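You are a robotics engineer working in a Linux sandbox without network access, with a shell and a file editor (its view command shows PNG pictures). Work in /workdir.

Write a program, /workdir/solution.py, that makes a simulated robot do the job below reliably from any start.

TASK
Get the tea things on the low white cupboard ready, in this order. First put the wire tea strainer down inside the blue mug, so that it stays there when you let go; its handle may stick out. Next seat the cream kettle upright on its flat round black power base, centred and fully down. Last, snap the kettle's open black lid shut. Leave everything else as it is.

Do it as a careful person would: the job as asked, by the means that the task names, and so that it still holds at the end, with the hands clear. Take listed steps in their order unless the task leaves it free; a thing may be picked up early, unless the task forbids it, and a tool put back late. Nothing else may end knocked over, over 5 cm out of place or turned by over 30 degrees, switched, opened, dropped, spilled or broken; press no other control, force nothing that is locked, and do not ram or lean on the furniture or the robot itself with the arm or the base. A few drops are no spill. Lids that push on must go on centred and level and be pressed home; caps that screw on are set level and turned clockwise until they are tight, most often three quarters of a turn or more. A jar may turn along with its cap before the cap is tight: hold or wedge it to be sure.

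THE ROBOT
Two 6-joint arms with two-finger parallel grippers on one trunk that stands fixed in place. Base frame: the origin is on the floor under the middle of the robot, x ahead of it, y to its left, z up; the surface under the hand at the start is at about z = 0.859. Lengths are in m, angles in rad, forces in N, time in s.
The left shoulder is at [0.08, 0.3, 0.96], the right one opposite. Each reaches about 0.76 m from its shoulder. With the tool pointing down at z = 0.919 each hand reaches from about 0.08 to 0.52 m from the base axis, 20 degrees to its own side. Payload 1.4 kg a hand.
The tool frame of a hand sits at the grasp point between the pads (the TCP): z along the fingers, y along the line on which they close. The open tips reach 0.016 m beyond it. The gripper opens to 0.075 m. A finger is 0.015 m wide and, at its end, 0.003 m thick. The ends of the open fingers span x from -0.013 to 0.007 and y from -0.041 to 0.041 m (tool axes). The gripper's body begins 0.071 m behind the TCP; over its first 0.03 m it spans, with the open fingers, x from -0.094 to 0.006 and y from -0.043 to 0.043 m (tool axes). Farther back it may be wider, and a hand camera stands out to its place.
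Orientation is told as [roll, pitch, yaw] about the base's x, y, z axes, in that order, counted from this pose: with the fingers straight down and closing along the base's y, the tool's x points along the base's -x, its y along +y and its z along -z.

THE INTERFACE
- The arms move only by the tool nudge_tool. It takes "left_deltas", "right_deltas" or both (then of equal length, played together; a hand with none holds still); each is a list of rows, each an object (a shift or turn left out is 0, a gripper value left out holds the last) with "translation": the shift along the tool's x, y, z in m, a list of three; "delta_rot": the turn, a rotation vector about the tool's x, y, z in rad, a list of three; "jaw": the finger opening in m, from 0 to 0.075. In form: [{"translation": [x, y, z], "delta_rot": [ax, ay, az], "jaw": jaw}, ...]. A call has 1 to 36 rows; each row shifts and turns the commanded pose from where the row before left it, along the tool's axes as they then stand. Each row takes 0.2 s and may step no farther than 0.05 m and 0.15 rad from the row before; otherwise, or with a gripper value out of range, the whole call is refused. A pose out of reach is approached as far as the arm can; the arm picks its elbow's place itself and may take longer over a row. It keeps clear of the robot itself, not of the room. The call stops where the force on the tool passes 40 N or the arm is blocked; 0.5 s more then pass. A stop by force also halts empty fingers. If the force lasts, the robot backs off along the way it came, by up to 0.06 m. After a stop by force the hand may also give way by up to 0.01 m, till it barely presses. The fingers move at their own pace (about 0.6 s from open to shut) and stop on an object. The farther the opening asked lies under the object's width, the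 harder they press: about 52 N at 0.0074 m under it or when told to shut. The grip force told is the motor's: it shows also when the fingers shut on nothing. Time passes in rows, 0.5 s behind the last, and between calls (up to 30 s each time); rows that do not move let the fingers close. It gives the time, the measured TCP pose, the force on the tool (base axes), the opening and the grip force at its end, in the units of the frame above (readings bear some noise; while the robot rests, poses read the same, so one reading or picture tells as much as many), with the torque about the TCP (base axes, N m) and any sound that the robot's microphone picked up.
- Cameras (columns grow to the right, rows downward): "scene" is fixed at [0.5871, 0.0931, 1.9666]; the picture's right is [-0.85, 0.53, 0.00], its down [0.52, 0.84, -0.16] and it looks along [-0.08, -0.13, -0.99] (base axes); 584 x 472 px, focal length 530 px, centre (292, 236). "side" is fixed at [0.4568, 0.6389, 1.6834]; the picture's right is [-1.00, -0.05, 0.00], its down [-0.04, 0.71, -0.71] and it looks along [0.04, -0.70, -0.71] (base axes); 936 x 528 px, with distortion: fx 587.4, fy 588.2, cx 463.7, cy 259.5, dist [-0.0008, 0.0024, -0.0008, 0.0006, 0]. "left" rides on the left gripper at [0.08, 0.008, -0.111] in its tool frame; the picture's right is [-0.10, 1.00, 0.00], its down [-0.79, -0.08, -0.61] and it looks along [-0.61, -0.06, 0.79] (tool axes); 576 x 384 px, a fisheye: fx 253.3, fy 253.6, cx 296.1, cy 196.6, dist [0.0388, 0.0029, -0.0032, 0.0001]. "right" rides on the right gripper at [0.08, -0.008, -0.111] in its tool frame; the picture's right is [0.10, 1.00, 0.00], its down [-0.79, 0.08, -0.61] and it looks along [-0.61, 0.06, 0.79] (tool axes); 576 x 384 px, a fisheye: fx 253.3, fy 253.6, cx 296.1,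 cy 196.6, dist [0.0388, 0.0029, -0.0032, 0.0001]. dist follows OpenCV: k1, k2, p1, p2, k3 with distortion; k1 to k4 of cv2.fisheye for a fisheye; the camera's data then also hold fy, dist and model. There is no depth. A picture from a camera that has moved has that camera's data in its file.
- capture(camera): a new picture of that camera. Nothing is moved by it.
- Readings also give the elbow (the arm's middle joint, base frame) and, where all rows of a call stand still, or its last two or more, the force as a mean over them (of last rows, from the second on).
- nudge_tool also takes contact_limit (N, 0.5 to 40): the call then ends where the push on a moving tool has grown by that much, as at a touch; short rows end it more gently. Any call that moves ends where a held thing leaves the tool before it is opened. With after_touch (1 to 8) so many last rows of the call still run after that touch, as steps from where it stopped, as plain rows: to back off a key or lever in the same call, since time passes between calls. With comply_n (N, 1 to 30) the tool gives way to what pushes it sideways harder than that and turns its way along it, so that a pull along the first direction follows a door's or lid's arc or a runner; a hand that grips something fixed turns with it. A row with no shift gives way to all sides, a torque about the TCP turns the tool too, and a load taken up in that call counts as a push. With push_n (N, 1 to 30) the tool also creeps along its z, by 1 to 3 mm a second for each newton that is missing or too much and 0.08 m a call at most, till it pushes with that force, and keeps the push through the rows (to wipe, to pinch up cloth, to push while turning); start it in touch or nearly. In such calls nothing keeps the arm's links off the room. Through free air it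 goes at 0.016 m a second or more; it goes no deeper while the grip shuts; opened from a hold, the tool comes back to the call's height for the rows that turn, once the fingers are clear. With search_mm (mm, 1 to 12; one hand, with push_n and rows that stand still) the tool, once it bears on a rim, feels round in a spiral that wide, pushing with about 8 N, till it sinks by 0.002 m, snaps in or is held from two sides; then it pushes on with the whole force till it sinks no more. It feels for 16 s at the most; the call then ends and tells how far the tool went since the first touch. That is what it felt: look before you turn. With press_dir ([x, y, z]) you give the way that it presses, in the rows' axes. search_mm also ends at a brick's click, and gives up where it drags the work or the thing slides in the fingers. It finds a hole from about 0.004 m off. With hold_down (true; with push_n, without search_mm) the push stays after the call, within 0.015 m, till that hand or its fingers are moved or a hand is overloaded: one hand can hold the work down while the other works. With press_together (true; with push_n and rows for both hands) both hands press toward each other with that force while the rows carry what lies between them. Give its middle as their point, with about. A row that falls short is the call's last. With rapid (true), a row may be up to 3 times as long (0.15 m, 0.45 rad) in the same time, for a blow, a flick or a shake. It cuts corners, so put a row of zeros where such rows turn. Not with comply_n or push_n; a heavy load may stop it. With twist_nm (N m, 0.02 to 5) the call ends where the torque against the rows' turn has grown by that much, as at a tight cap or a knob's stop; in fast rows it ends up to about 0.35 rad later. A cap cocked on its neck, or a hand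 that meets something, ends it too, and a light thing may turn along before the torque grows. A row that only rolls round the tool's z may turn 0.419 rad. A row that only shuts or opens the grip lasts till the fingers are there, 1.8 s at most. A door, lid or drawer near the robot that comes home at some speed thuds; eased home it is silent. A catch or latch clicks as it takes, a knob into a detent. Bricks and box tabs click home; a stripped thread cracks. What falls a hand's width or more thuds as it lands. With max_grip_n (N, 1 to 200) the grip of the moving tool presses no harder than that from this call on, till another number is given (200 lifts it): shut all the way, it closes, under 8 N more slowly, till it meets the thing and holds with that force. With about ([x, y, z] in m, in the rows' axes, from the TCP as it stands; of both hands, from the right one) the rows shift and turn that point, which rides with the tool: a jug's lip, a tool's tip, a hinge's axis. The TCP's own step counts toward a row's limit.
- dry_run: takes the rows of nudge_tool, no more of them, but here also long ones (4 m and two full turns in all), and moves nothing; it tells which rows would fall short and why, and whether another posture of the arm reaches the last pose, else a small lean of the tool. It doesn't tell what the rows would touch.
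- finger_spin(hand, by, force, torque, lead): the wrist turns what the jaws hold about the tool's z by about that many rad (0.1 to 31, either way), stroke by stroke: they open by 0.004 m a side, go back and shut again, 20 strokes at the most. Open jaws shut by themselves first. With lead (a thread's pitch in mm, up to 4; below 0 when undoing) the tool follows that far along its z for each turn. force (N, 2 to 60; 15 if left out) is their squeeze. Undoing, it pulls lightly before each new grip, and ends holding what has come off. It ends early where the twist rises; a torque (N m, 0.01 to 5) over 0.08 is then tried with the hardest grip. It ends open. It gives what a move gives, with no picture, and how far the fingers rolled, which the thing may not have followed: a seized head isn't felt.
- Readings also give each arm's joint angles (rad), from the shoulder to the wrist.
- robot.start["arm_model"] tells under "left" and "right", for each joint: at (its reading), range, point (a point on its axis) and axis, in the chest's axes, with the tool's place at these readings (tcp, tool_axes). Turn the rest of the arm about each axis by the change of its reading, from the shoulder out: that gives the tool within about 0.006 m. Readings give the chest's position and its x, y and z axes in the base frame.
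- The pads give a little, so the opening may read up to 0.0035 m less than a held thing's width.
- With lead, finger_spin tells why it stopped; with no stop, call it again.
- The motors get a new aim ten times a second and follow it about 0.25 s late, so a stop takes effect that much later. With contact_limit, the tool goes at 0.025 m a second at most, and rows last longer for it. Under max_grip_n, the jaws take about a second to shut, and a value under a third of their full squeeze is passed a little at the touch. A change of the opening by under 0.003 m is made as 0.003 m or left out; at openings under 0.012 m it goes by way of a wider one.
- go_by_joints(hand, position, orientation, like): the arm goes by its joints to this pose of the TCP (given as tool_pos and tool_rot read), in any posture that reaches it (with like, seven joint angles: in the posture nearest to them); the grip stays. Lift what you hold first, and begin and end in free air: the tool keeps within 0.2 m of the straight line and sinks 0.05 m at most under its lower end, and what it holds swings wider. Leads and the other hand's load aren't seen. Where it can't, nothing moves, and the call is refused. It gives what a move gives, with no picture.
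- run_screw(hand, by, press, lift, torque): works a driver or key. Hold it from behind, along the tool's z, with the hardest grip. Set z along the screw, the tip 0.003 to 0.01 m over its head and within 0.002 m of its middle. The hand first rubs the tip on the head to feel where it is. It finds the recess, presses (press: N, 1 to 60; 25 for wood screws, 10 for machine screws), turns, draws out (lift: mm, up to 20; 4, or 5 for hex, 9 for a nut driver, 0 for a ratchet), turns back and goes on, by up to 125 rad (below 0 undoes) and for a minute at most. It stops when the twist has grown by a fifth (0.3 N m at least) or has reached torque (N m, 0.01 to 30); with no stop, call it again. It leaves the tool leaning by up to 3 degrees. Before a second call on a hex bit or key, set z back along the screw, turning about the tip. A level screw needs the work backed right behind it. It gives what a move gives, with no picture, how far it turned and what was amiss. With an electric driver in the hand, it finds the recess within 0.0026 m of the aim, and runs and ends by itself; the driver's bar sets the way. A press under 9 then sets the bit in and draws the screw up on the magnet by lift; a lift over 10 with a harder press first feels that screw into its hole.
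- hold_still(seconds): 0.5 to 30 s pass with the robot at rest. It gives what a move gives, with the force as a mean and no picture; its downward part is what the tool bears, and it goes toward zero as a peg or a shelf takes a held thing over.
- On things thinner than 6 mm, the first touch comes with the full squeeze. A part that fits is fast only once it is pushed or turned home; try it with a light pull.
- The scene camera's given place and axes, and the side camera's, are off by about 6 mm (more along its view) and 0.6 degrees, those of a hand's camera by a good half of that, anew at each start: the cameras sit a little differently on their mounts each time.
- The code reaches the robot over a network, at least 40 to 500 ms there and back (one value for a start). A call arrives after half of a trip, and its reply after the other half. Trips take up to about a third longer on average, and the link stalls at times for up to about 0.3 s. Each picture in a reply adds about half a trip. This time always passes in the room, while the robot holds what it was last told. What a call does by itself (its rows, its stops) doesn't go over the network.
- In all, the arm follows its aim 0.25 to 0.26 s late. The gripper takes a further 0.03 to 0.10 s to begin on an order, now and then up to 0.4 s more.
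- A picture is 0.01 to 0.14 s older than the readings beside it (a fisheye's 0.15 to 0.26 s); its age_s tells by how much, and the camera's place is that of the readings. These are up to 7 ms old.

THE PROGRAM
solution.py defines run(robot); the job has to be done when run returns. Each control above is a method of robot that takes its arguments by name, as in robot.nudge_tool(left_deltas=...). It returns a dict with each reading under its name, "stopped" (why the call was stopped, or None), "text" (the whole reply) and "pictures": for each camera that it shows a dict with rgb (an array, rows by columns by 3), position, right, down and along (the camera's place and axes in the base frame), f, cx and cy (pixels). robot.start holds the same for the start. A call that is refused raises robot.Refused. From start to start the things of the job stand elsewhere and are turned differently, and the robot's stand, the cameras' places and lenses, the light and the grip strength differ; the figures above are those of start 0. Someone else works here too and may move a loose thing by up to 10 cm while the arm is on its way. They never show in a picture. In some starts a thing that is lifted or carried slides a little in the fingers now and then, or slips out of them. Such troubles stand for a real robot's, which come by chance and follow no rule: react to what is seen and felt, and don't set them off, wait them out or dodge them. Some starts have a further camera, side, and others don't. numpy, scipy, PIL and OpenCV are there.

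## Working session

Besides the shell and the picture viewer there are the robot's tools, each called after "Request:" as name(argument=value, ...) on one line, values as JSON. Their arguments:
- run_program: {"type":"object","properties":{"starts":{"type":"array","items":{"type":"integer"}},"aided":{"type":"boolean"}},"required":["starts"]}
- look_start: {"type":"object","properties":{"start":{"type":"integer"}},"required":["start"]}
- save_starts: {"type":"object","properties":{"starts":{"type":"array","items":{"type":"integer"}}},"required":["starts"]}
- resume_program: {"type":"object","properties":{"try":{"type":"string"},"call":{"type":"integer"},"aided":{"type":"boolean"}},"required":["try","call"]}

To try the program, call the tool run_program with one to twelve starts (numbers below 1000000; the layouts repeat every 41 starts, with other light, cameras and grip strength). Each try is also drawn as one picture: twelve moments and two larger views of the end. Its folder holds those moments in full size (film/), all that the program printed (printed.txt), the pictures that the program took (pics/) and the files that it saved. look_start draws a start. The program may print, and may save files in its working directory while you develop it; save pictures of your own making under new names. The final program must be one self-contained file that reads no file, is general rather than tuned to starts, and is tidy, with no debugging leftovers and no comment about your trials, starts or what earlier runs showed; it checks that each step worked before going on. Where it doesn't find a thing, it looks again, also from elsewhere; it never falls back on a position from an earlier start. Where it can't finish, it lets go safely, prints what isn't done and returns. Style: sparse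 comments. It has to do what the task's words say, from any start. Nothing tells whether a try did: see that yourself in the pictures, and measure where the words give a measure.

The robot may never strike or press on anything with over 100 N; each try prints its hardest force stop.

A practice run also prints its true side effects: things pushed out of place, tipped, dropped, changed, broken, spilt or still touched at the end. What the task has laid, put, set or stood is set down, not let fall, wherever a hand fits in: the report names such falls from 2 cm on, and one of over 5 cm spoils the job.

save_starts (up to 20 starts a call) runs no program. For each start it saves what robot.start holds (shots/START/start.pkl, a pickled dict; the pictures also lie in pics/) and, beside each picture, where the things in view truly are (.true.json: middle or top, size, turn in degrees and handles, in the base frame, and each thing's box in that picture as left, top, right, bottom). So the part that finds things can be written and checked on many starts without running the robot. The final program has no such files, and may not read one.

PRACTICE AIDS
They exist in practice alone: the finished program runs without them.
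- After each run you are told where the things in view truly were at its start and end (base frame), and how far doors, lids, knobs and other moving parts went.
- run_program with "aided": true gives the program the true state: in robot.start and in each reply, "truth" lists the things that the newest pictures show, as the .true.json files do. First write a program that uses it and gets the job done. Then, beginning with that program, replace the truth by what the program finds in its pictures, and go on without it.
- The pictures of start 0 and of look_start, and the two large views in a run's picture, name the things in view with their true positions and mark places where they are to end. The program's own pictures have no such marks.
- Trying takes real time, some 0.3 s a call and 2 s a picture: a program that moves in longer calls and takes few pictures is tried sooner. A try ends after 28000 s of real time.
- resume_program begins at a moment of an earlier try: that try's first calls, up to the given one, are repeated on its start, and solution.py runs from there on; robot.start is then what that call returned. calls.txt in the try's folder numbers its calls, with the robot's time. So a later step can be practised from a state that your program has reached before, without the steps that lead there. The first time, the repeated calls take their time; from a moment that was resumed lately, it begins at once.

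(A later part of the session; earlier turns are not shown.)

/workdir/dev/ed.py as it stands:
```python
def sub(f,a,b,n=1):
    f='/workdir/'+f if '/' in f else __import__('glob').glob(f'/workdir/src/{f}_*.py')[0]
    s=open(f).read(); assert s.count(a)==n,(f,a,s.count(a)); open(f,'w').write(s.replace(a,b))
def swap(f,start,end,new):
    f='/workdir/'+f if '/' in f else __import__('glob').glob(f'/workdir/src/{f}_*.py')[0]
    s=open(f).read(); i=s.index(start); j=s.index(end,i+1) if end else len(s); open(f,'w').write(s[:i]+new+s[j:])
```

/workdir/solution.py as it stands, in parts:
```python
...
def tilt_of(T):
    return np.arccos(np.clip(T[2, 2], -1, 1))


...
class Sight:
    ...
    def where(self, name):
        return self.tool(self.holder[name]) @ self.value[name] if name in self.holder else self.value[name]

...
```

```bash
cd /workdir; ls; cat dev/build.sh; grep -n "def size_up_base" -A60 src/i_kettle.py
```

```text
__pycache__
dev
keep
pics
runs
shots
solution.py
src
start0
#!/bin/bash
# usage: build.sh [experiment file]
cd /workdir
if [ -n "$1" ]; then cat src/[a-z]_*.py dev/devlib.py "$1" > solution.py; else python - <<'P'
import glob
open('/workdir/solution.py','w').write('\n\n'.join(open(f).read().strip('\n')+'\n' for f in sorted(glob.glob('/workdir/src/[a-z]_*.py'))))
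P
fi
python -m py_compile solution.py
202:    def size_up_base(self):
203-        """The base may lie on its own cord; a near view tells how it leans."""
204-        sight = self.sight
205-        hand = "left" if sight.where("base")[1, 3] > -0.1 else "right"
206-        away = sight.where("base")[:3, 3] - arm_root(hand)
207-        near = backed(pose(sight.where("base")[:3, 3], tool_axes(np.arctan2(away[1], away[0]), 0.7)), 0.3)
208-        self.travel(hand, self.vantage(hand, near, "base"))
209-        picture = self.picture(hand)
210-        sight.choose_lie(hand, picture, self.last["scene"].pose[:3, 3], "base", [np.eye(4), *PROPPED],
211-                         [0.008, 0.008, 0.004, 0.05, 0.05, 0.001])
212-        self.take_in(hand, picture)
213-        if tilt_of(sight.where("base")) > 0.08:
214-            self.fouled = True
215-        else:
216-            sight.put("base", upright(sight.where("base"), 0.0))
217-        self.go_home(hand)
218-        self.look("scene", "base")
219-        self.base_was = self.base_from_above()
220-
221-    def expect_base_to_give(self):
222-        """A propped base tips about half way back over its low edge under the kettle."""
223-        B = self.sight.where("base")
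224-        edge = B[:3, 3] + 0.089 * unit(B[:3, 2] * [1, 1, 0])
225-        give = turn(np.cross(B[:3, 2], UP) / 2)
226-        tipped = pose(edge + give @ (B[:3, 3] - edge), give @ B[:3, :3])
227-        self.sight.put("base", tipped, [0.003, 0.003, 0.004, 0.04, 0.04, 0.001])
228-        self.watched.discard("base")
229-
230-    def carry(self, hand, goal, outward):
231-        sight, height = self.sight, self.carry_height()
232-        self.bear(hand, upright(sight.where("kettle"), height))
233-        self.check_kettle(hand)
234-        path = self.plan_carry(hand, upright(sight.where("kettle"), height), upright(goal, height))
235-        # A short first step turns the joints' friction round while the kettle is still in the clear.
236-        for K in [between(upright(sight.where("kettle"), height), path[0], 0.015)[0], *path]:
237-            self.bear(hand, K)
238-            self.check_kettle(hand)
239-            self.look("scene")
240-            if outward and self.base_has_moved():
241-                raise Lost("the base has moved")
242-            if outward and np.linalg.norm((sight.where("kettle") - K)[:2, 3]) > 0.018:
243-                raise Lost("something is in the kettle's way")
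244-
245-    def seat_error(self):
246-        B = self.sight.where("base")
247-        return B[:3, :2] @ spot(np.linalg.inv(B), self.sight.where("kettle")[:3, 3])[:2]
248-
249-    def lower_on_base(self, hand):
250-        """Centres the kettle just over its seat and lets it down; a miss is allowed for the next time."""
251-        yaw, allowance = yaw_of(self.sight.where("kettle")), np.zeros(3)
252-        hover, propped = 0.028 if self.fouled else 0.01, tilt_of(self.sight.where("base")) > 0.15
253-        if propped:
254-            self.expect_base_to_give()
255-        for K in between(self.sight.where("kettle"), self.on_base(yaw, hover), 0.025, 0.08)[:-1]:
256-            self.bear(hand, K)
257-        for attempt in range(4):
258-            for _ in range(4):
259-                self.bear(hand, shifted(self.on_base(yaw, hover), allowance))
260-                self.check_kettle(hand, "base")
261-                self.look("scene")
262-                miss = np.linalg.norm(self.seat_error() - allowance)
```

```bash
cd /workdir; ls -d */ ; ls tries 2>/dev/null | tail -5; grep -rn "fouled" --include=printed.txt . 2>/dev/null | tail -40
```

```text
__pycache__/
dev/
keep/
pics/
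runs/
shots/
src/
start0/
./runs/069_start294/printed.txt:14:  note fouled 5.6 [0.709 0.286 0.858]
./runs/067_start276/printed.txt:32:  note fouled 12.8 [0.765 0.109 0.878]
./runs/069_start291/printed.txt:14:  note fouled 5.9 [0.623 0.292 0.861]
./runs/067_start270/printed.txt:28:  note fouled 13.6 [0.707 0.003 0.884]
./runs/067_start286/printed.txt:60:  note fouled 9.9 [0.718 0.042 0.877]
```

```bash
cd /workdir; python - <<'P'
import sys
sys.path.insert(0,'dev')
from ed import *
sub('i','if tilt_of(sight.where("base")) > 0.08:\n            self.fouled = True','if tilt_of(sight.where("base")) > 0.135:\n            self.fouled = True')
P
dev/build.sh; wc -l solution.py; sed -n 1,520p solution.py
```

```text
2099 solution.py
"""Puts the tea strainer in the mug, seats the kettle on its base and snaps its lid shut."""

import cv2
import numpy as np
from scipy.spatial.transform import Rotation

TABLE = 0.86
UP = np.array([0.0, 0.0, 1.0])
SIDE = {"left": 1, "right": -1}

# ---------------------------------------------------------------- geometry


def unit(v):
    v = np.asarray(v, float)
    return v / np.maximum(np.linalg.norm(v, axis=-1, keepdims=True), 1e-9)


def turn(vector):
    return Rotation.from_rotvec(vector).as_matrix()


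def turn_of(matrix):
    return Rotation.from_matrix(matrix).as_rotvec()


def heading(angle):
    angle = np.asarray(angle, float)
    return np.stack([np.cos(angle), np.sin(angle), 0 * angle], -1)


def wrap(angle):
    return (angle + np.pi) % (2 * np.pi) - np.pi


def pose(position, axes):
    position, axes = np.asarray(position, float), np.asarray(axes, float)
    T = np.zeros(np.broadcast_shapes(position.shape[:-1], axes.shape[:-2]) + (4, 4))
    T[..., :3, :3], T[..., :3, 3], T[..., 3, 3] = axes, position, 1
    return T


def place(T, points):
    return np.asarray(points, float) @ np.swapaxes(T[..., :3, :3], -1, -2) + T[..., None, :3, 3]


def spot(T, point):
    return T[..., :3, :3] @ np.asarray(point, float) + T[..., :3, 3]


def shifted(T, vector):
    return pose(T[..., :3, 3] + vector, T[..., :3, :3])


def backed(T, distance):
    return shifted(T, -distance * T[..., :3, 2])


def standing(x, y, yaw=0.0):
    return pose([x, y, TABLE], turn(UP * yaw))


def combinations(*choices):
    return [grid.ravel() for grid in np.meshgrid(*choices, indexing="ij")]


def tool_axes(yaw, dip, roll=0.0):
    """Fingers point along the heading yaw, dip below level; with no roll the camera hangs below."""
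    yaw, dip, roll = np.broadcast_arrays(yaw, dip, roll)
    c, s = np.cos(dip)[..., None], np.sin(dip)[..., None]
    z = heading(yaw) * c - UP * s
    x = -heading(yaw) * s - UP * c
    x = x * np.cos(roll)[..., None] + np.cross(z, x) * np.sin(roll)[..., None]
    return np.stack([x, np.cross(z, x), z], -1)


def between(A, B, step=0.03, angle=0.1):
    """Poses on the straight way from A (left out) to B."""
    w, d = turn_of(A[:3, :3].T @ B[:3, :3]), B[:3, 3] - A[:3, 3]
    n = max(1, int(np.ceil(max(np.linalg.norm(d) / step, np.linalg.norm(w) / angle))))
    k = np.arange(1, n + 1)[:, None] / n
    return pose(A[:3, 3] + k * d, A[:3, :3] @ turn(k * w))


# ---------------------------------------------------------------- arm kinematics

UPPER, FORE, WRIST, ELBOW_KINK = 0.264, 0.2523, 0.074, 0.24
WRIST_IN_TOOL = np.array([-0.044, 0.0, -0.1663])
FINGERS_DOWN = np.diag([-1.0, 1.0, -1.0])
Q_LOW = np.array([-2.0, -1.53, 0.40, -1.535, -1.535, -2.059])
Q_HIGH = np.array([2.0, 2.05, 3.05, 1.535, 1.535, 2.059])


def arm_root(hand):
    return np.array([0.06, 0.3 * SIDE[hand], 0.96])


def forward(hand, q):
    """Tool pose, and shoulder, elbow, wrist pitch joint, wrist centre and wrist motor direction."""
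    q = np.moveaxis(np.asarray(q, float), -1, 0)
    out, across = heading(q[0]), heading(q[0] + np.pi / 2)

    def ray(a):
        return out * np.sin(a)[..., None] + UP * np.cos(a)[..., None]

    pitch = q[1] + q[2] + q[3]
    shoulder = arm_root(hand) + 0.02 * out
    elbow = shoulder + UPPER * ray(q[1])
    knuckle = elbow + FORE * ray(q[1] + q[2] - ELBOW_KINK)
    wrist = knuckle + WRIST * ray(pitch)
    z = ray(pitch) * np.cos(q[4])[..., None] + across * np.sin(q[4])[..., None]
    x0 = ray(pitch + np.pi / 2)
    x = x0 * np.cos(q[5])[..., None] + np.cross(z, x0) * np.sin(q[5])[..., None]
    axes = np.stack([x, np.cross(z, x), z], -1)
    return pose(wrist - axes @ WRIST_IN_TOOL, axes), (shoulder, elbow, knuckle, wrist, -x0)


def inverse(hand, T):
    """Joint angles and their least distance from a limit (below 0: out of reach)."""
    x, z = T[..., :3, 0], T[..., :3, 2]
    w = spot(T, WRIST_IN_TOOL) - arm_root(hand)
    yaw = np.arctan2(w[..., 1], w[..., 0])
    out = heading(yaw)
    pitch = np.arctan2((z * out).sum(-1), z[..., 2]) % (2 * np.pi)
    swing = np.arcsin(np.clip((z * heading(yaw + np.pi / 2)).sum(-1), -1, 1))
    x0 = out * np.cos(pitch)[..., None] - UP * np.sin(pitch)[..., None]
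    roll = np.arctan2((np.cross(x0, x) * z).sum(-1), (x0 * x).sum(-1))
    r = np.hypot(w[..., 0], w[..., 1]) - 0.02 - WRIST * np.sin(pitch)
    h = w[..., 2] - WRIST * np.cos(pitch)
    bend = np.arccos(np.clip((r * r + h * h - UPPER**2 - FORE**2) / (2 * UPPER * FORE), -1, 1))
    lift = np.arctan2(r, h) - np.arctan2(FORE * np.sin(bend), UPPER + FORE * np.cos(bend))
    q = np.stack([yaw, lift, bend + ELBOW_KINK, pitch - lift - bend - ELBOW_KINK, swing, roll], -1)
    return q, np.minimum(q - Q_LOW, Q_HIGH - q).min(-1)


def read_pose(reply, hand):
    axes = Rotation.from_euler("xyz", reply[hand + "_tool_rot"]).as_matrix() @ FINGERS_DOWN
    return pose(reply[hand + "_tool_pos"], axes)


def rows_along(start, path):
    rows = []
    for A, B in zip([start, *path[:-1]], path):
        step = np.linalg.inv(A) @ B
        rows.append({"translation": step[:3, 3].tolist(), "delta_rot": turn_of(step[:3, :3]).tolist()})
    return rows


# ---------------------------------------------------------------- keeping clear


def _hand_balls():
    balls = [(0.0, 0.0, -0.12, 0.010), (0.03, 0.0, -0.12, 0.010), (0.055, 0.0, -0.12, 0.010), (0.087, 0.0, -0.12, 0.022)]
    balls += [(x, y, -0.086, 0.019) for x in (-0.078, -0.044, -0.01) for y in (-0.028, 0.0, 0.028)]
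    balls += [(-0.044, 0.0, z, 0.033) for z in (-0.115, -0.14, -0.166)]
    return np.array(balls)


HAND_BALLS = _hand_balls()
FINGER_BALLS = np.array([(-0.002, 0.002, 0.011, 0.005), (-0.004, 0.003, -0.002, 0.008), (-0.008, 0.006, -0.018, 0.011),
                         (-0.005, 0.009, -0.036, 0.012), (-0.022, 0.006, -0.036, 0.011), (-0.008, 0.012, -0.056, 0.015),
                         (-0.036, 0.01, -0.056, 0.013), (-0.06, 0.006, -0.061, 0.010), (-0.083, 0.006, -0.064, 0.010)])


def robot_balls(hand, q, jaw, load=None):
    """Centres and radii of balls round the arm, then the fingers, then what is carried."""
    T, (shoulder, elbow, knuckle, wrist, motor) = forward(hand, q)
    arm = [(shoulder + (elbow - shoulder) * k, 0.04) for k in (0.5, 0.75, 1)]
    arm += [(elbow + (knuckle - elbow) * k, 0.045) for k in (0.17, 0.34, 0.5, 0.67, 0.84, 1)]
    arm += [((knuckle + wrist) / 2, 0.038), (wrist + 0.04 * motor, 0.037), (wrist + 0.07 * motor, 0.038)]
    finger = FINGER_BALLS + [0, jaw / 2, 0, 0]
    tool = np.vstack([HAND_BALLS, finger, finger * [1, -1, 1, 1]] + ([] if load is None else [load]))
    centres = np.concatenate([np.stack([c for c, _ in arm], -2), place(T, tool[:, :3])], -2)
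    return centres, np.r_[[r for _, r in arm], tool[:, 3]]


FIRST_FINGER_BALL = 12 + len(HAND_BALLS)


def from_can(p, radius, low, high, at=(0.0, 0.0)):
    side = np.hypot(p[..., 0] - at[0], p[..., 1] - at[1]) - radius
    over = np.maximum(p[..., 2] - high, low - p[..., 2])
    return np.hypot(np.maximum(side, 0), np.maximum(over, 0)) + np.minimum(np.maximum(side, over), 0)


def from_bar(p, a, b, radius):
    a, d = np.asarray(a, float), np.subtract(b, a)
    k = np.clip((p - a) @ d / (d @ d), 0, 1)
    return np.linalg.norm(p - a - k[..., None] * d, axis=-1) - radius


def from_part(name, p):
    """Distance of points, given in a thing's own frame, from one of its parts."""
    if name == "kettle":
        body = from_can(p, np.interp(p[..., 2], [0.05, 0.2], [0.079, 0.064]), 0, 0.2)
        spout = from_bar(p, (-0.05, 0, 0.17), (-0.07, 0, 0.19), 0.012)
        switch = from_bar(p, (0.035, -0.06, 0.024), (0.058, -0.1, 0.024), 0.016)
        return np.min([body, spout, switch], 0)
    if name == "kettle handle":
        corners = [(0.06, 0, 0.176), (0.122, 0, 0.172), (0.126, 0, 0.05), (0.07, 0, 0.04)]
        return np.min([from_bar(p, a, b, 0.013) for a, b in zip(corners, corners[1:])], 0)
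    if name == "kettle lid":
        disc = from_can(p[..., [1, 2, 0]], 0.064, 0.043, 0.07, (0.0, 0.26))
        return np.minimum(disc, from_bar(p, (0.06, 0, 0.263), (0.08, 0, 0.265), 0.013))
    if name == "mug":
        return np.minimum(from_can(p, 0.04, 0, 0.095), from_bar(p, (0.062, 0, 0.035), (0.062, 0, 0.065), 0.016))
    if name == "base":
        return from_can(p, 0.09, 0, 0.026)
    if name == "strainer":
        return np.minimum(from_can(p, 0.038, -0.033, 0.002), from_bar(p, (0.04, 0, 0), (-0.134, 0, 0), 0.008))
    blender = np.minimum(from_can(p, 0.086, 0, 0.14), from_can(p, 0.075, 0, 0.385))
    dial = from_bar(p, (-0.07, 0, 0.085), (-0.082, 0, 0.085), 0.026)
    return np.min([blender, dial, from_bar(p, (0, -0.105, 0.23), (0, -0.105, 0.33), 0.02)], 0)


class Room:
    """What the arms have to keep clear of; the poses of things are in the base frame."""

    def __init__(self):
        self.things = {}
        self.front, self.wall = 0.3, 0.9
        self.lid_open = True
        self.bars = []

    def distance(self, p, skip=()):
        gaps = [self.wall - p[..., 0], from_can(p, 0.04, 0, 2.0),
                np.hypot(np.maximum(p[..., 0] - 0.17, 0), np.maximum(p[..., 2] - 0.9, 0))]
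        if "table" not in skip:
            gaps.append(p[..., 2] - TABLE)
        for name in ("kettle", "kettle handle", "kettle lid", "mug", "base", "strainer", "blender"):
            T = self.things.get(name.split()[0])
            if T is not None and name not in skip and (self.lid_open or name != "kettle lid"):
                gaps.append(from_part(name, (p - T[:3, 3]) @ T[:3, :3]))
        gaps += [from_bar(p, *bar) for bar in self.bars]
        return np.min(gaps, 0)

    def gaps(self, hand, q, jaw, load=None, touch=(), skip=()):
        """The gap round each ball; fingers and load may meet the parts in touch, everything those in skip."""
        centres, radii = robot_balls(hand, q, jaw, load)
        n = FIRST_FINGER_BALL
        arm = self.distance(centres[..., :n, :], skip) - radii[:n]
        tips = self.distance(centres[..., n:, :], (*skip, *touch)) - radii[n:]
        over_cupboard = [] if load is None else [centres[..., -len(load), :1] - self.front]
        return np.concatenate([arm, tips, *over_cupboard], -1)


def joint_line(a, b, step=0.04):
    n = max(1, int(np.ceil(np.abs(b - a).max() / step)))
    return a + (b - a) * np.arange(1, n + 1)[:, None] / n


def find_way(gaps, start, goal, rng, want=0.03):
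    """Joint path with the best blend of shortness and room; gaps(q) tells the room round each part."""
    ends = gaps(np.stack([start, goal]))
    # Near the ends the way may be as tight as they are, but only what overlaps there may go on overlapping.
    ends = np.minimum(ends, np.clip(ends.min(1, keepdims=True), 0, want))

    def rate(stops):
        path = np.vstack([joint_line(a, b) for a, b in zip([start, *stops], [*stops, goal])])
        away = np.stack([np.abs(path - start).max(1), np.abs(path - goal).max(1)], 1)
        need = np.minimum(want, (ends - 0.003 + 0.05 * away[..., None]).min(1))
        short = np.maximum(need - gaps(path), 0).max()
        return 0.04 * len(path) + 400 * short, short, path

    best, stops = rate([]), []
    for attempt in range(700):
        if best[1] == 0 and (not stops or attempt > 120):
            break
        if stops and attempt % 3:
            trial = [s + rng.normal(0, rng.choice([0.05, 0.2]), 6) for s in stops]
        else:
            shares = np.sort(rng.uniform(0.1, 0.9, rng.integers(1, 3)))
            trial = [start + k * (goal - start) + rng.normal(0, 0.4, 6) for k in shares]
        trial = [np.clip(s, Q_LOW + 0.15, Q_HIGH - 0.15) for s in trial]
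        rated = rate(trial)
        if rated[0] < best[0]:
            best, stops = rated, trial
    return best[2] if best[1] < 0.4 * want else None


# ---------------------------------------------------------------- outlines
# An outline is a table of edge points: place, tangent, outward direction and kind.
# A thing's frame stands on the surface with x toward its handle; the strainer's lies in its ring, x away from the handle.

DARK, BLUE, CREAM, WIRE, STEP = range(5)
X_AXIS, Y_AXIS = np.eye(3)[:2]
HINGE = np.array([0.062, 0.0, 0.199])
LID_OPEN, LID_AJAR = 1.43, 0.05
SEAT, MUG_FLOOR, MUG_HEIGHT = 0.0165, 0.007, 0.095
DOME, DOME_CENTRE = 0.033, -0.003 * UP
CUPBOARD_FRONT, CUPBOARD_BACK = -0.1936, 0.27


def edges(points, along, outward, kind, keep=True):
    n = len(points)
    table = np.hstack([points, np.broadcast_to(along, (n, 3)), np.broadcast_to(outward, (n, 3)), np.full((n, 1), kind)])
    return table[np.broadcast_to(keep, n)]


def moved_edges(T, table):
    axes = T[:3, :3].T
    return np.hstack([place(T, table[:, :3]), table[:, 3:6] @ axes, table[:, 6:9] @ axes, table[:, 9:]])


def circle(radius, z, n=40):
    a = (np.arange(n) + 0.5) * 2 * np.pi / n
    return heading(a) * radius + UP * z, heading(a + np.pi / 2), heading(a)


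def line(a, b, outward, kind, n):
    a, d = np.asarray(a, float), np.subtract(b, a)
    return edges(a + d * ((np.arange(n) + 0.5) / n)[:, None], unit(d), outward, kind)


def facing(eye, points, normals):
    return (unit(eye - points) * normals).sum(1)


def flanks(eye, heights, radii, kind, n):
    z = np.linspace(heights[0] + 0.01, heights[-1] - 0.012, n)
    r = np.interp(z, heights, radii)
    slope = (np.interp(z + 1e-3, heights, radii) - r)[:, None] / 1e-3
    c = (r + slope[:, 0] * (eye[2] - z)) / max(np.hypot(eye[0], eye[1]), 1e-6)
    outs = [heading(np.arctan2(eye[1], eye[0]) + s * np.arccos(np.clip(c, -1, 1))) for s in (1, -1)]
    return [edges(o * r[:, None] + UP * z[:, None], o * slope + UP, o - UP * slope, kind, np.abs(c) < 0.9) for o in outs]


def tube(eye, path, radius, kind):
    middle = np.insert(np.array(path, float), 1, 0, axis=1)
    along = unit(np.gradient(middle, axis=0))
    across = np.cross(along, unit(eye - middle))
    keep = np.linalg.norm(across, axis=1) > 0.4
    return [edges(middle + s * radius * unit(across), along, s * unit(across), kind, keep) for s in (1, -1)]


def lid_pose(angle):
    return pose(HINGE, turn(Y_AXIS * angle)) @ pose([-0.06, 0, 0], np.eye(3))


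def lid_outline(eye, angle):
    """The lid as a lens that is cut off straight at the spout."""
    T, half = lid_pose(angle), np.array([0.0587, 0.0587, 0.0085])
    eye = spot(np.linalg.inv(T), eye)
    view = unit(eye / half)
    u = unit(np.cross(view, [0.3, 0.2, 1]))
    _, along, out = circle(1, 0, 36)
    basis = np.stack([u, np.cross(view, u), view])
    along, out = along @ basis, out @ basis
    keep = (out[:, 0] > -0.68) & ((out[:, 0] < 0.85) | (np.abs(out[:, 2]) > 0.5))
    if angle < 0.5:
        keep &= out[:, :2] @ unit(eye)[:2] < 0.1
    parts = [edges(out * half + [0, 0, 0.001], unit(along * half), unit(out / half), DARK, keep)]
    if angle > 0.5 and abs(unit(eye)[2]) > 0.5:
        parts.append(line((-0.042, -0.035, 0.002), (-0.042, 0.035, 0.002), -X_AXIS, DARK, 7))
    return moved_edges(T, np.vstack(parts))


def kettle_outline(eye, lid, on_base):
    p, t, o = circle(0.078, 0.0, 56)
    front = facing(eye, p, o)
    parts = [edges(p, t, -UP, DARK, (front > 0.15) & (not on_base)),
             edges(circle(0.0787, 0.0137, 56)[0], t, 0.3 * UP - o, DARK, front > (-0.07 if on_base else 0.15))]
    parts += flanks(eye, [0.015, 0.04, 0.08, 0.19], [0.0787, 0.077, 0.0726, 0.0594], CREAM, 12)
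    if eye[2] > 0.3:
        p, t, o = circle(0.0556, 0.19)
        parts.append(edges(p, t, o, DARK, (np.abs(o[:, 0]) < 0.73) & ((facing(eye, p, o) > 0.1) | (lid > 0.5))))
    path = [(0.078, 0.177), (0.088, 0.178), (0.098, 0.178), (0.107, 0.174), (0.115, 0.167), (0.12, 0.157)]
    path += [(0.1216 + 0.0051 * k, 0.146 - 0.076 * k) for k in np.linspace(0, 1, 9)]
    path += [(0.1255, 0.061), (0.1205, 0.052), (0.112, 0.0445), (0.102, 0.041), (0.092, 0.039)]
    parts += tube(eye, path, 0.0109, DARK)
    parts.append(lid_outline(eye, lid))
    if eye[2] > 0.3:
        near, far, half, z = 0.099, 0.123, 0.0125, 0.026
        paddle = [line((near, s * half, z), (far, s * half, z), s * Y_AXIS, DARK, 3) for s in (1, -1)]
        paddle.append(line((far, -half, z), (far, half, z), X_AXIS, DARK, 3))
        parts.append(moved_edges(pose([0, 0, 0], turn(-1.047 * UP)), np.vstack(paddle)))
    return parts


def mug_handle_outline(eye):
    table = np.vstack(tube(eye, [(0.047, 0.078), (0.055, 0.078), (0.063, 0.073), (0.069, 0.064), (0.071, 0.054),
                                 (0.069, 0.044), (0.062, 0.035), (0.052, 0.029)], 0.0065, BLUE))
    sight = table[:, None, :3] + unit(eye - table[:, None, :3]) * np.linspace(-0.12, 0.12, 41)[:, None]
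    return table[from_can(sight, 0.039, 0, MUG_HEIGHT).min(1) > 0.001]


def mug_outline(eye):
    p, t, o = circle(0.036, 0.0, 28)
    front = facing(eye, p, o) > 0.15
    parts = [edges(p, t, -UP, BLUE, front), edges(circle(0.0382, 0.0922, 28)[0], t, UP, BLUE, front)]
    parts += flanks(eye, [0, 0.095], [0.0362, 0.0384], BLUE, 7)
    parts.append(mug_handle_outline(eye))
    if unit(eye)[2] > 0.8:
        parts.append(edges(circle(0.0372, 0.094, 28)[0], t, -o, DARK))
        p = circle(0.031, 0.009, 28)[0]
        at_rim = p + (eye - p) * (MUG_HEIGHT - 0.009) / (eye[2] - 0.009)
        parts.append(edges(p, t, o, DARK, np.hypot(at_rim[:, 0], at_rim[:, 1]) < 0.032))
    return parts


def base_outline(eye):
    n = 128 if np.linalg.norm(eye) < 0.4 else 64
    p, t, o = circle(0.0894, 0.0, n)
    front = facing(eye, p, o)
    return [edges(p, t, o, DARK, front > 0), edges(circle(0.0899, 0.0186, n)[0], t, o, DARK, front <= 0)]


def dome_outline(eye, table):
    """The strainer from its bowl's outside: the dome, and what that leaves to be seen of the other edges."""
    eye, points = eye - DOME_CENTRE, table[:, :3] - DOME_CENTRE
    view, share = unit(eye), DOME / np.linalg.norm(eye)
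    u = unit(np.cross(view, X_AXIS))
    p, t, o = (v @ np.stack([u, np.cross(view, u), view]) for v in circle(DOME * np.sqrt(1 - share**2), DOME * share, 60))
    beside = np.linalg.norm(np.cross(points, unit(eye - points)), axis=1) > DOME + 0.001
    return [table[beside | (points @ view > DOME * share)], edges(p + DOME_CENTRE, t, o, STEP, p[:, 2] < 0)]


def strainer_outline(eye):
    near = np.linalg.norm(eye) < 0.28
    parts = [edges(*circle(0.0366, 0, 44), STEP) if near else edges(*circle(0.0338, 0, 44), WIRE)]
    if np.linalg.norm(eye) < 0.17 and unit(eye)[2] > 0.3:
        parts.append(edges(*circle(0.0333, 0, 44), STEP))
    for s in (1, -1):
        parts.append(line((-0.038, s * 0.0095, -0.001), (-0.055, s * 0.006, -0.001), Y_AXIS, WIRE, 6 if near else 3))
        parts.append(line((-0.055, s * 0.006, -0.001), (-0.133, s * 0.0078, -0.0015), Y_AXIS, WIRE, 13))
    p, t, o = circle(0.0075, -0.0015, 12)
    parts.append(edges(p - 0.1325 * X_AXIS, t, o, WIRE, o[:, 0] < 0))
    return dome_outline(eye, np.vstack(parts)) if near and unit(eye)[2] < -0.3 else parts


def blender_outline(eye):
    p, t, o = circle(0.0515, 0.148, 28)
    parts = [edges(p, t, -UP, DARK, facing(eye, p, o) > 0.15)]
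    p, t, o = circle(0.0362, 0, 20)
    dial = moved_edges(pose([-0.08, 0, 0.0806], turn(-1.51 * Y_AXIS)), edges(p, t, o, DARK))
    parts.append(dial[unit(eye - dial[:, :3])[:, 0] < -0.4])
    parts.append(edges(*circle(0.0735, 0.356), DARK, eye[2] > 0.8))
    if eye[2] > 0.8:
        parts += [line((-0.085, -0.034, 0.081), (-0.085, 0.034, 0.081), -X_AXIS, DARK, 8)]
    parts.append(line((CUPBOARD_FRONT, -0.1, -0.003), (CUPBOARD_FRONT, 0.68, -0.003), X_AXIS, WIRE, 36))
    return parts


def gripper_hulls(jaw):
    hulls = [[(x, y, z) for x in (-0.095, 0.003) for y in (-0.047, 0.047) for z in (-0.068, -0.1)]]
    finger = [(0.005, 0, 0.016), (0.005, 0.003, 0.016), (-0.008, 0, 0.016), (0.005, 0.008, -0.011),
              (0.005, 0.024, -0.05), (0.005, 0.024, -0.068), (0.005, 0, -0.068), (-0.05, 0, -0.046), (-0.05, 0.02, -0.068)]
    hulls += [[(x, s * (jaw / 2 + y), z) for x, y, z in finger] for s in (1, -1)]
    return [np.array(h) for h in hulls]


def outline(name, eye, lid, on_base=False):
    """The edges of a thing as seen from eye, a point in the thing's own frame."""
    if name == "kettle":
        return np.vstack(kettle_outline(eye, lid, on_base))
    shapes = {"mug": mug_outline, "base": base_outline, "blender": blender_outline, "strainer": strainer_outline}
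    return np.vstack(shapes[name](eye))


# ---------------------------------------------------------------- pictures


class Picture:
    TURNS = 16

    def __init__(self, data):
        self.data = data
        self.fisheye = data.get("model") == "fisheye"
        axes = np.stack([data["right"], data["down"], data["along"]], 1)
        self.pose = pose(data["position"], Rotation.from_matrix(axes).as_matrix())
        rgb = data["rgb"].astype(np.float32)
        self.height, self.width = rgb.shape[:2]
        grey, soft = cv2.GaussianBlur(rgb.mean(2), (0, 0), 0.7), cv2.GaussianBlur(rgb, (0, 0), 0.9)
        self.grey = grey + 12
        self.light = np.log(self.grey)
        self.blue = (soft[..., 2] - soft[..., 0]) / (soft.mean(2) + 12)
        self.free = np.zeros(grey.shape, np.uint8)
        self.free[4:-4, 4:-4] = 1
        if self.fisheye:
            rows, columns = np.indices(grey.shape)
            self.free[np.hypot(columns - data["cx"], rows - data["cy"]) > 1.1 * data["f"]] = 0
        lit = (grey > np.percentile(grey, 45)) & (self.free > 0)
        grain = [1.48 * np.median(np.abs(a[:, 2:] - a[:, :-2])[lit[:, 1:-1]]) for a in (self.light, self.blue)]
        self.scales = (max(0.2, 8 * grain[0]), max(0.12, 8 * grain[1]), max(0.035, 4 * grain[1]), max(0.05, 5 * grain[0]),
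                       max(0.07, 5 * grain[0]))
        self.bright = np.percentile(self.light[self.free > 0], 85)
        self.maps = {}

    def pixels(self, points):
        d = self.data
        x, y, z = np.moveaxis(points, -1, 0)
        if self.fisheye:
            r = np.hypot(x, y) + 1e-9
            a = np.minimum(np.arctan2(r, z), 1.6)
            k = d["dist"]
            m = a * (1 + a**2 * (k[0] + a**2 * (k[1] + a**2 * (k[2] + a**2 * k[3])))) / r
        else:
            m = 1 / np.maximum(z, 1e-3)
        return np.stack([d["cx"] - 0.5 + d["f"] * x * m, d["cy"] - 0.5 + d.get("fy", d["f"]) * y * m], -1)

    def cell(self, uv):
        return (np.clip(np.rint(uv[..., 1]), 0, self.height - 1).astype(int),
                np.clip(np.rint(uv[..., 0]), 0, self.width - 1).astype(int))

    def cover(self, points, margin):
        """Leave out of account what lies behind the hull of these points."""
        mask = np.zeros_like(self.free)
        points = np.vstack([(points + p) / 2 for p in points])
        cv2.fillConvexPoly(mask, cv2.convexHull(self.pixels(points).astype(np.int32)), 1)
        self.free &= 1 - cv2.dilate(mask, np.ones((2 * margin + 1,) * 2, np.uint8))

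    def cover_balls(self, centres, radii):
        for centre, radius in zip(centres, radii):
            if centre[2] > 2 * radius:
                size = self.data["f"] * radius / (np.linalg.norm(centre) if self.fisheye else centre[2])
                cv2.circle(self.free, tuple(int(v) for v in self.pixels(centre)), int(size + 2), 0, -1)

    def dark_share(self, points):
        cells = self.cell(self.pixels(points))
        return np.mean(self.light[cells] < self.bright - 0.55)
```

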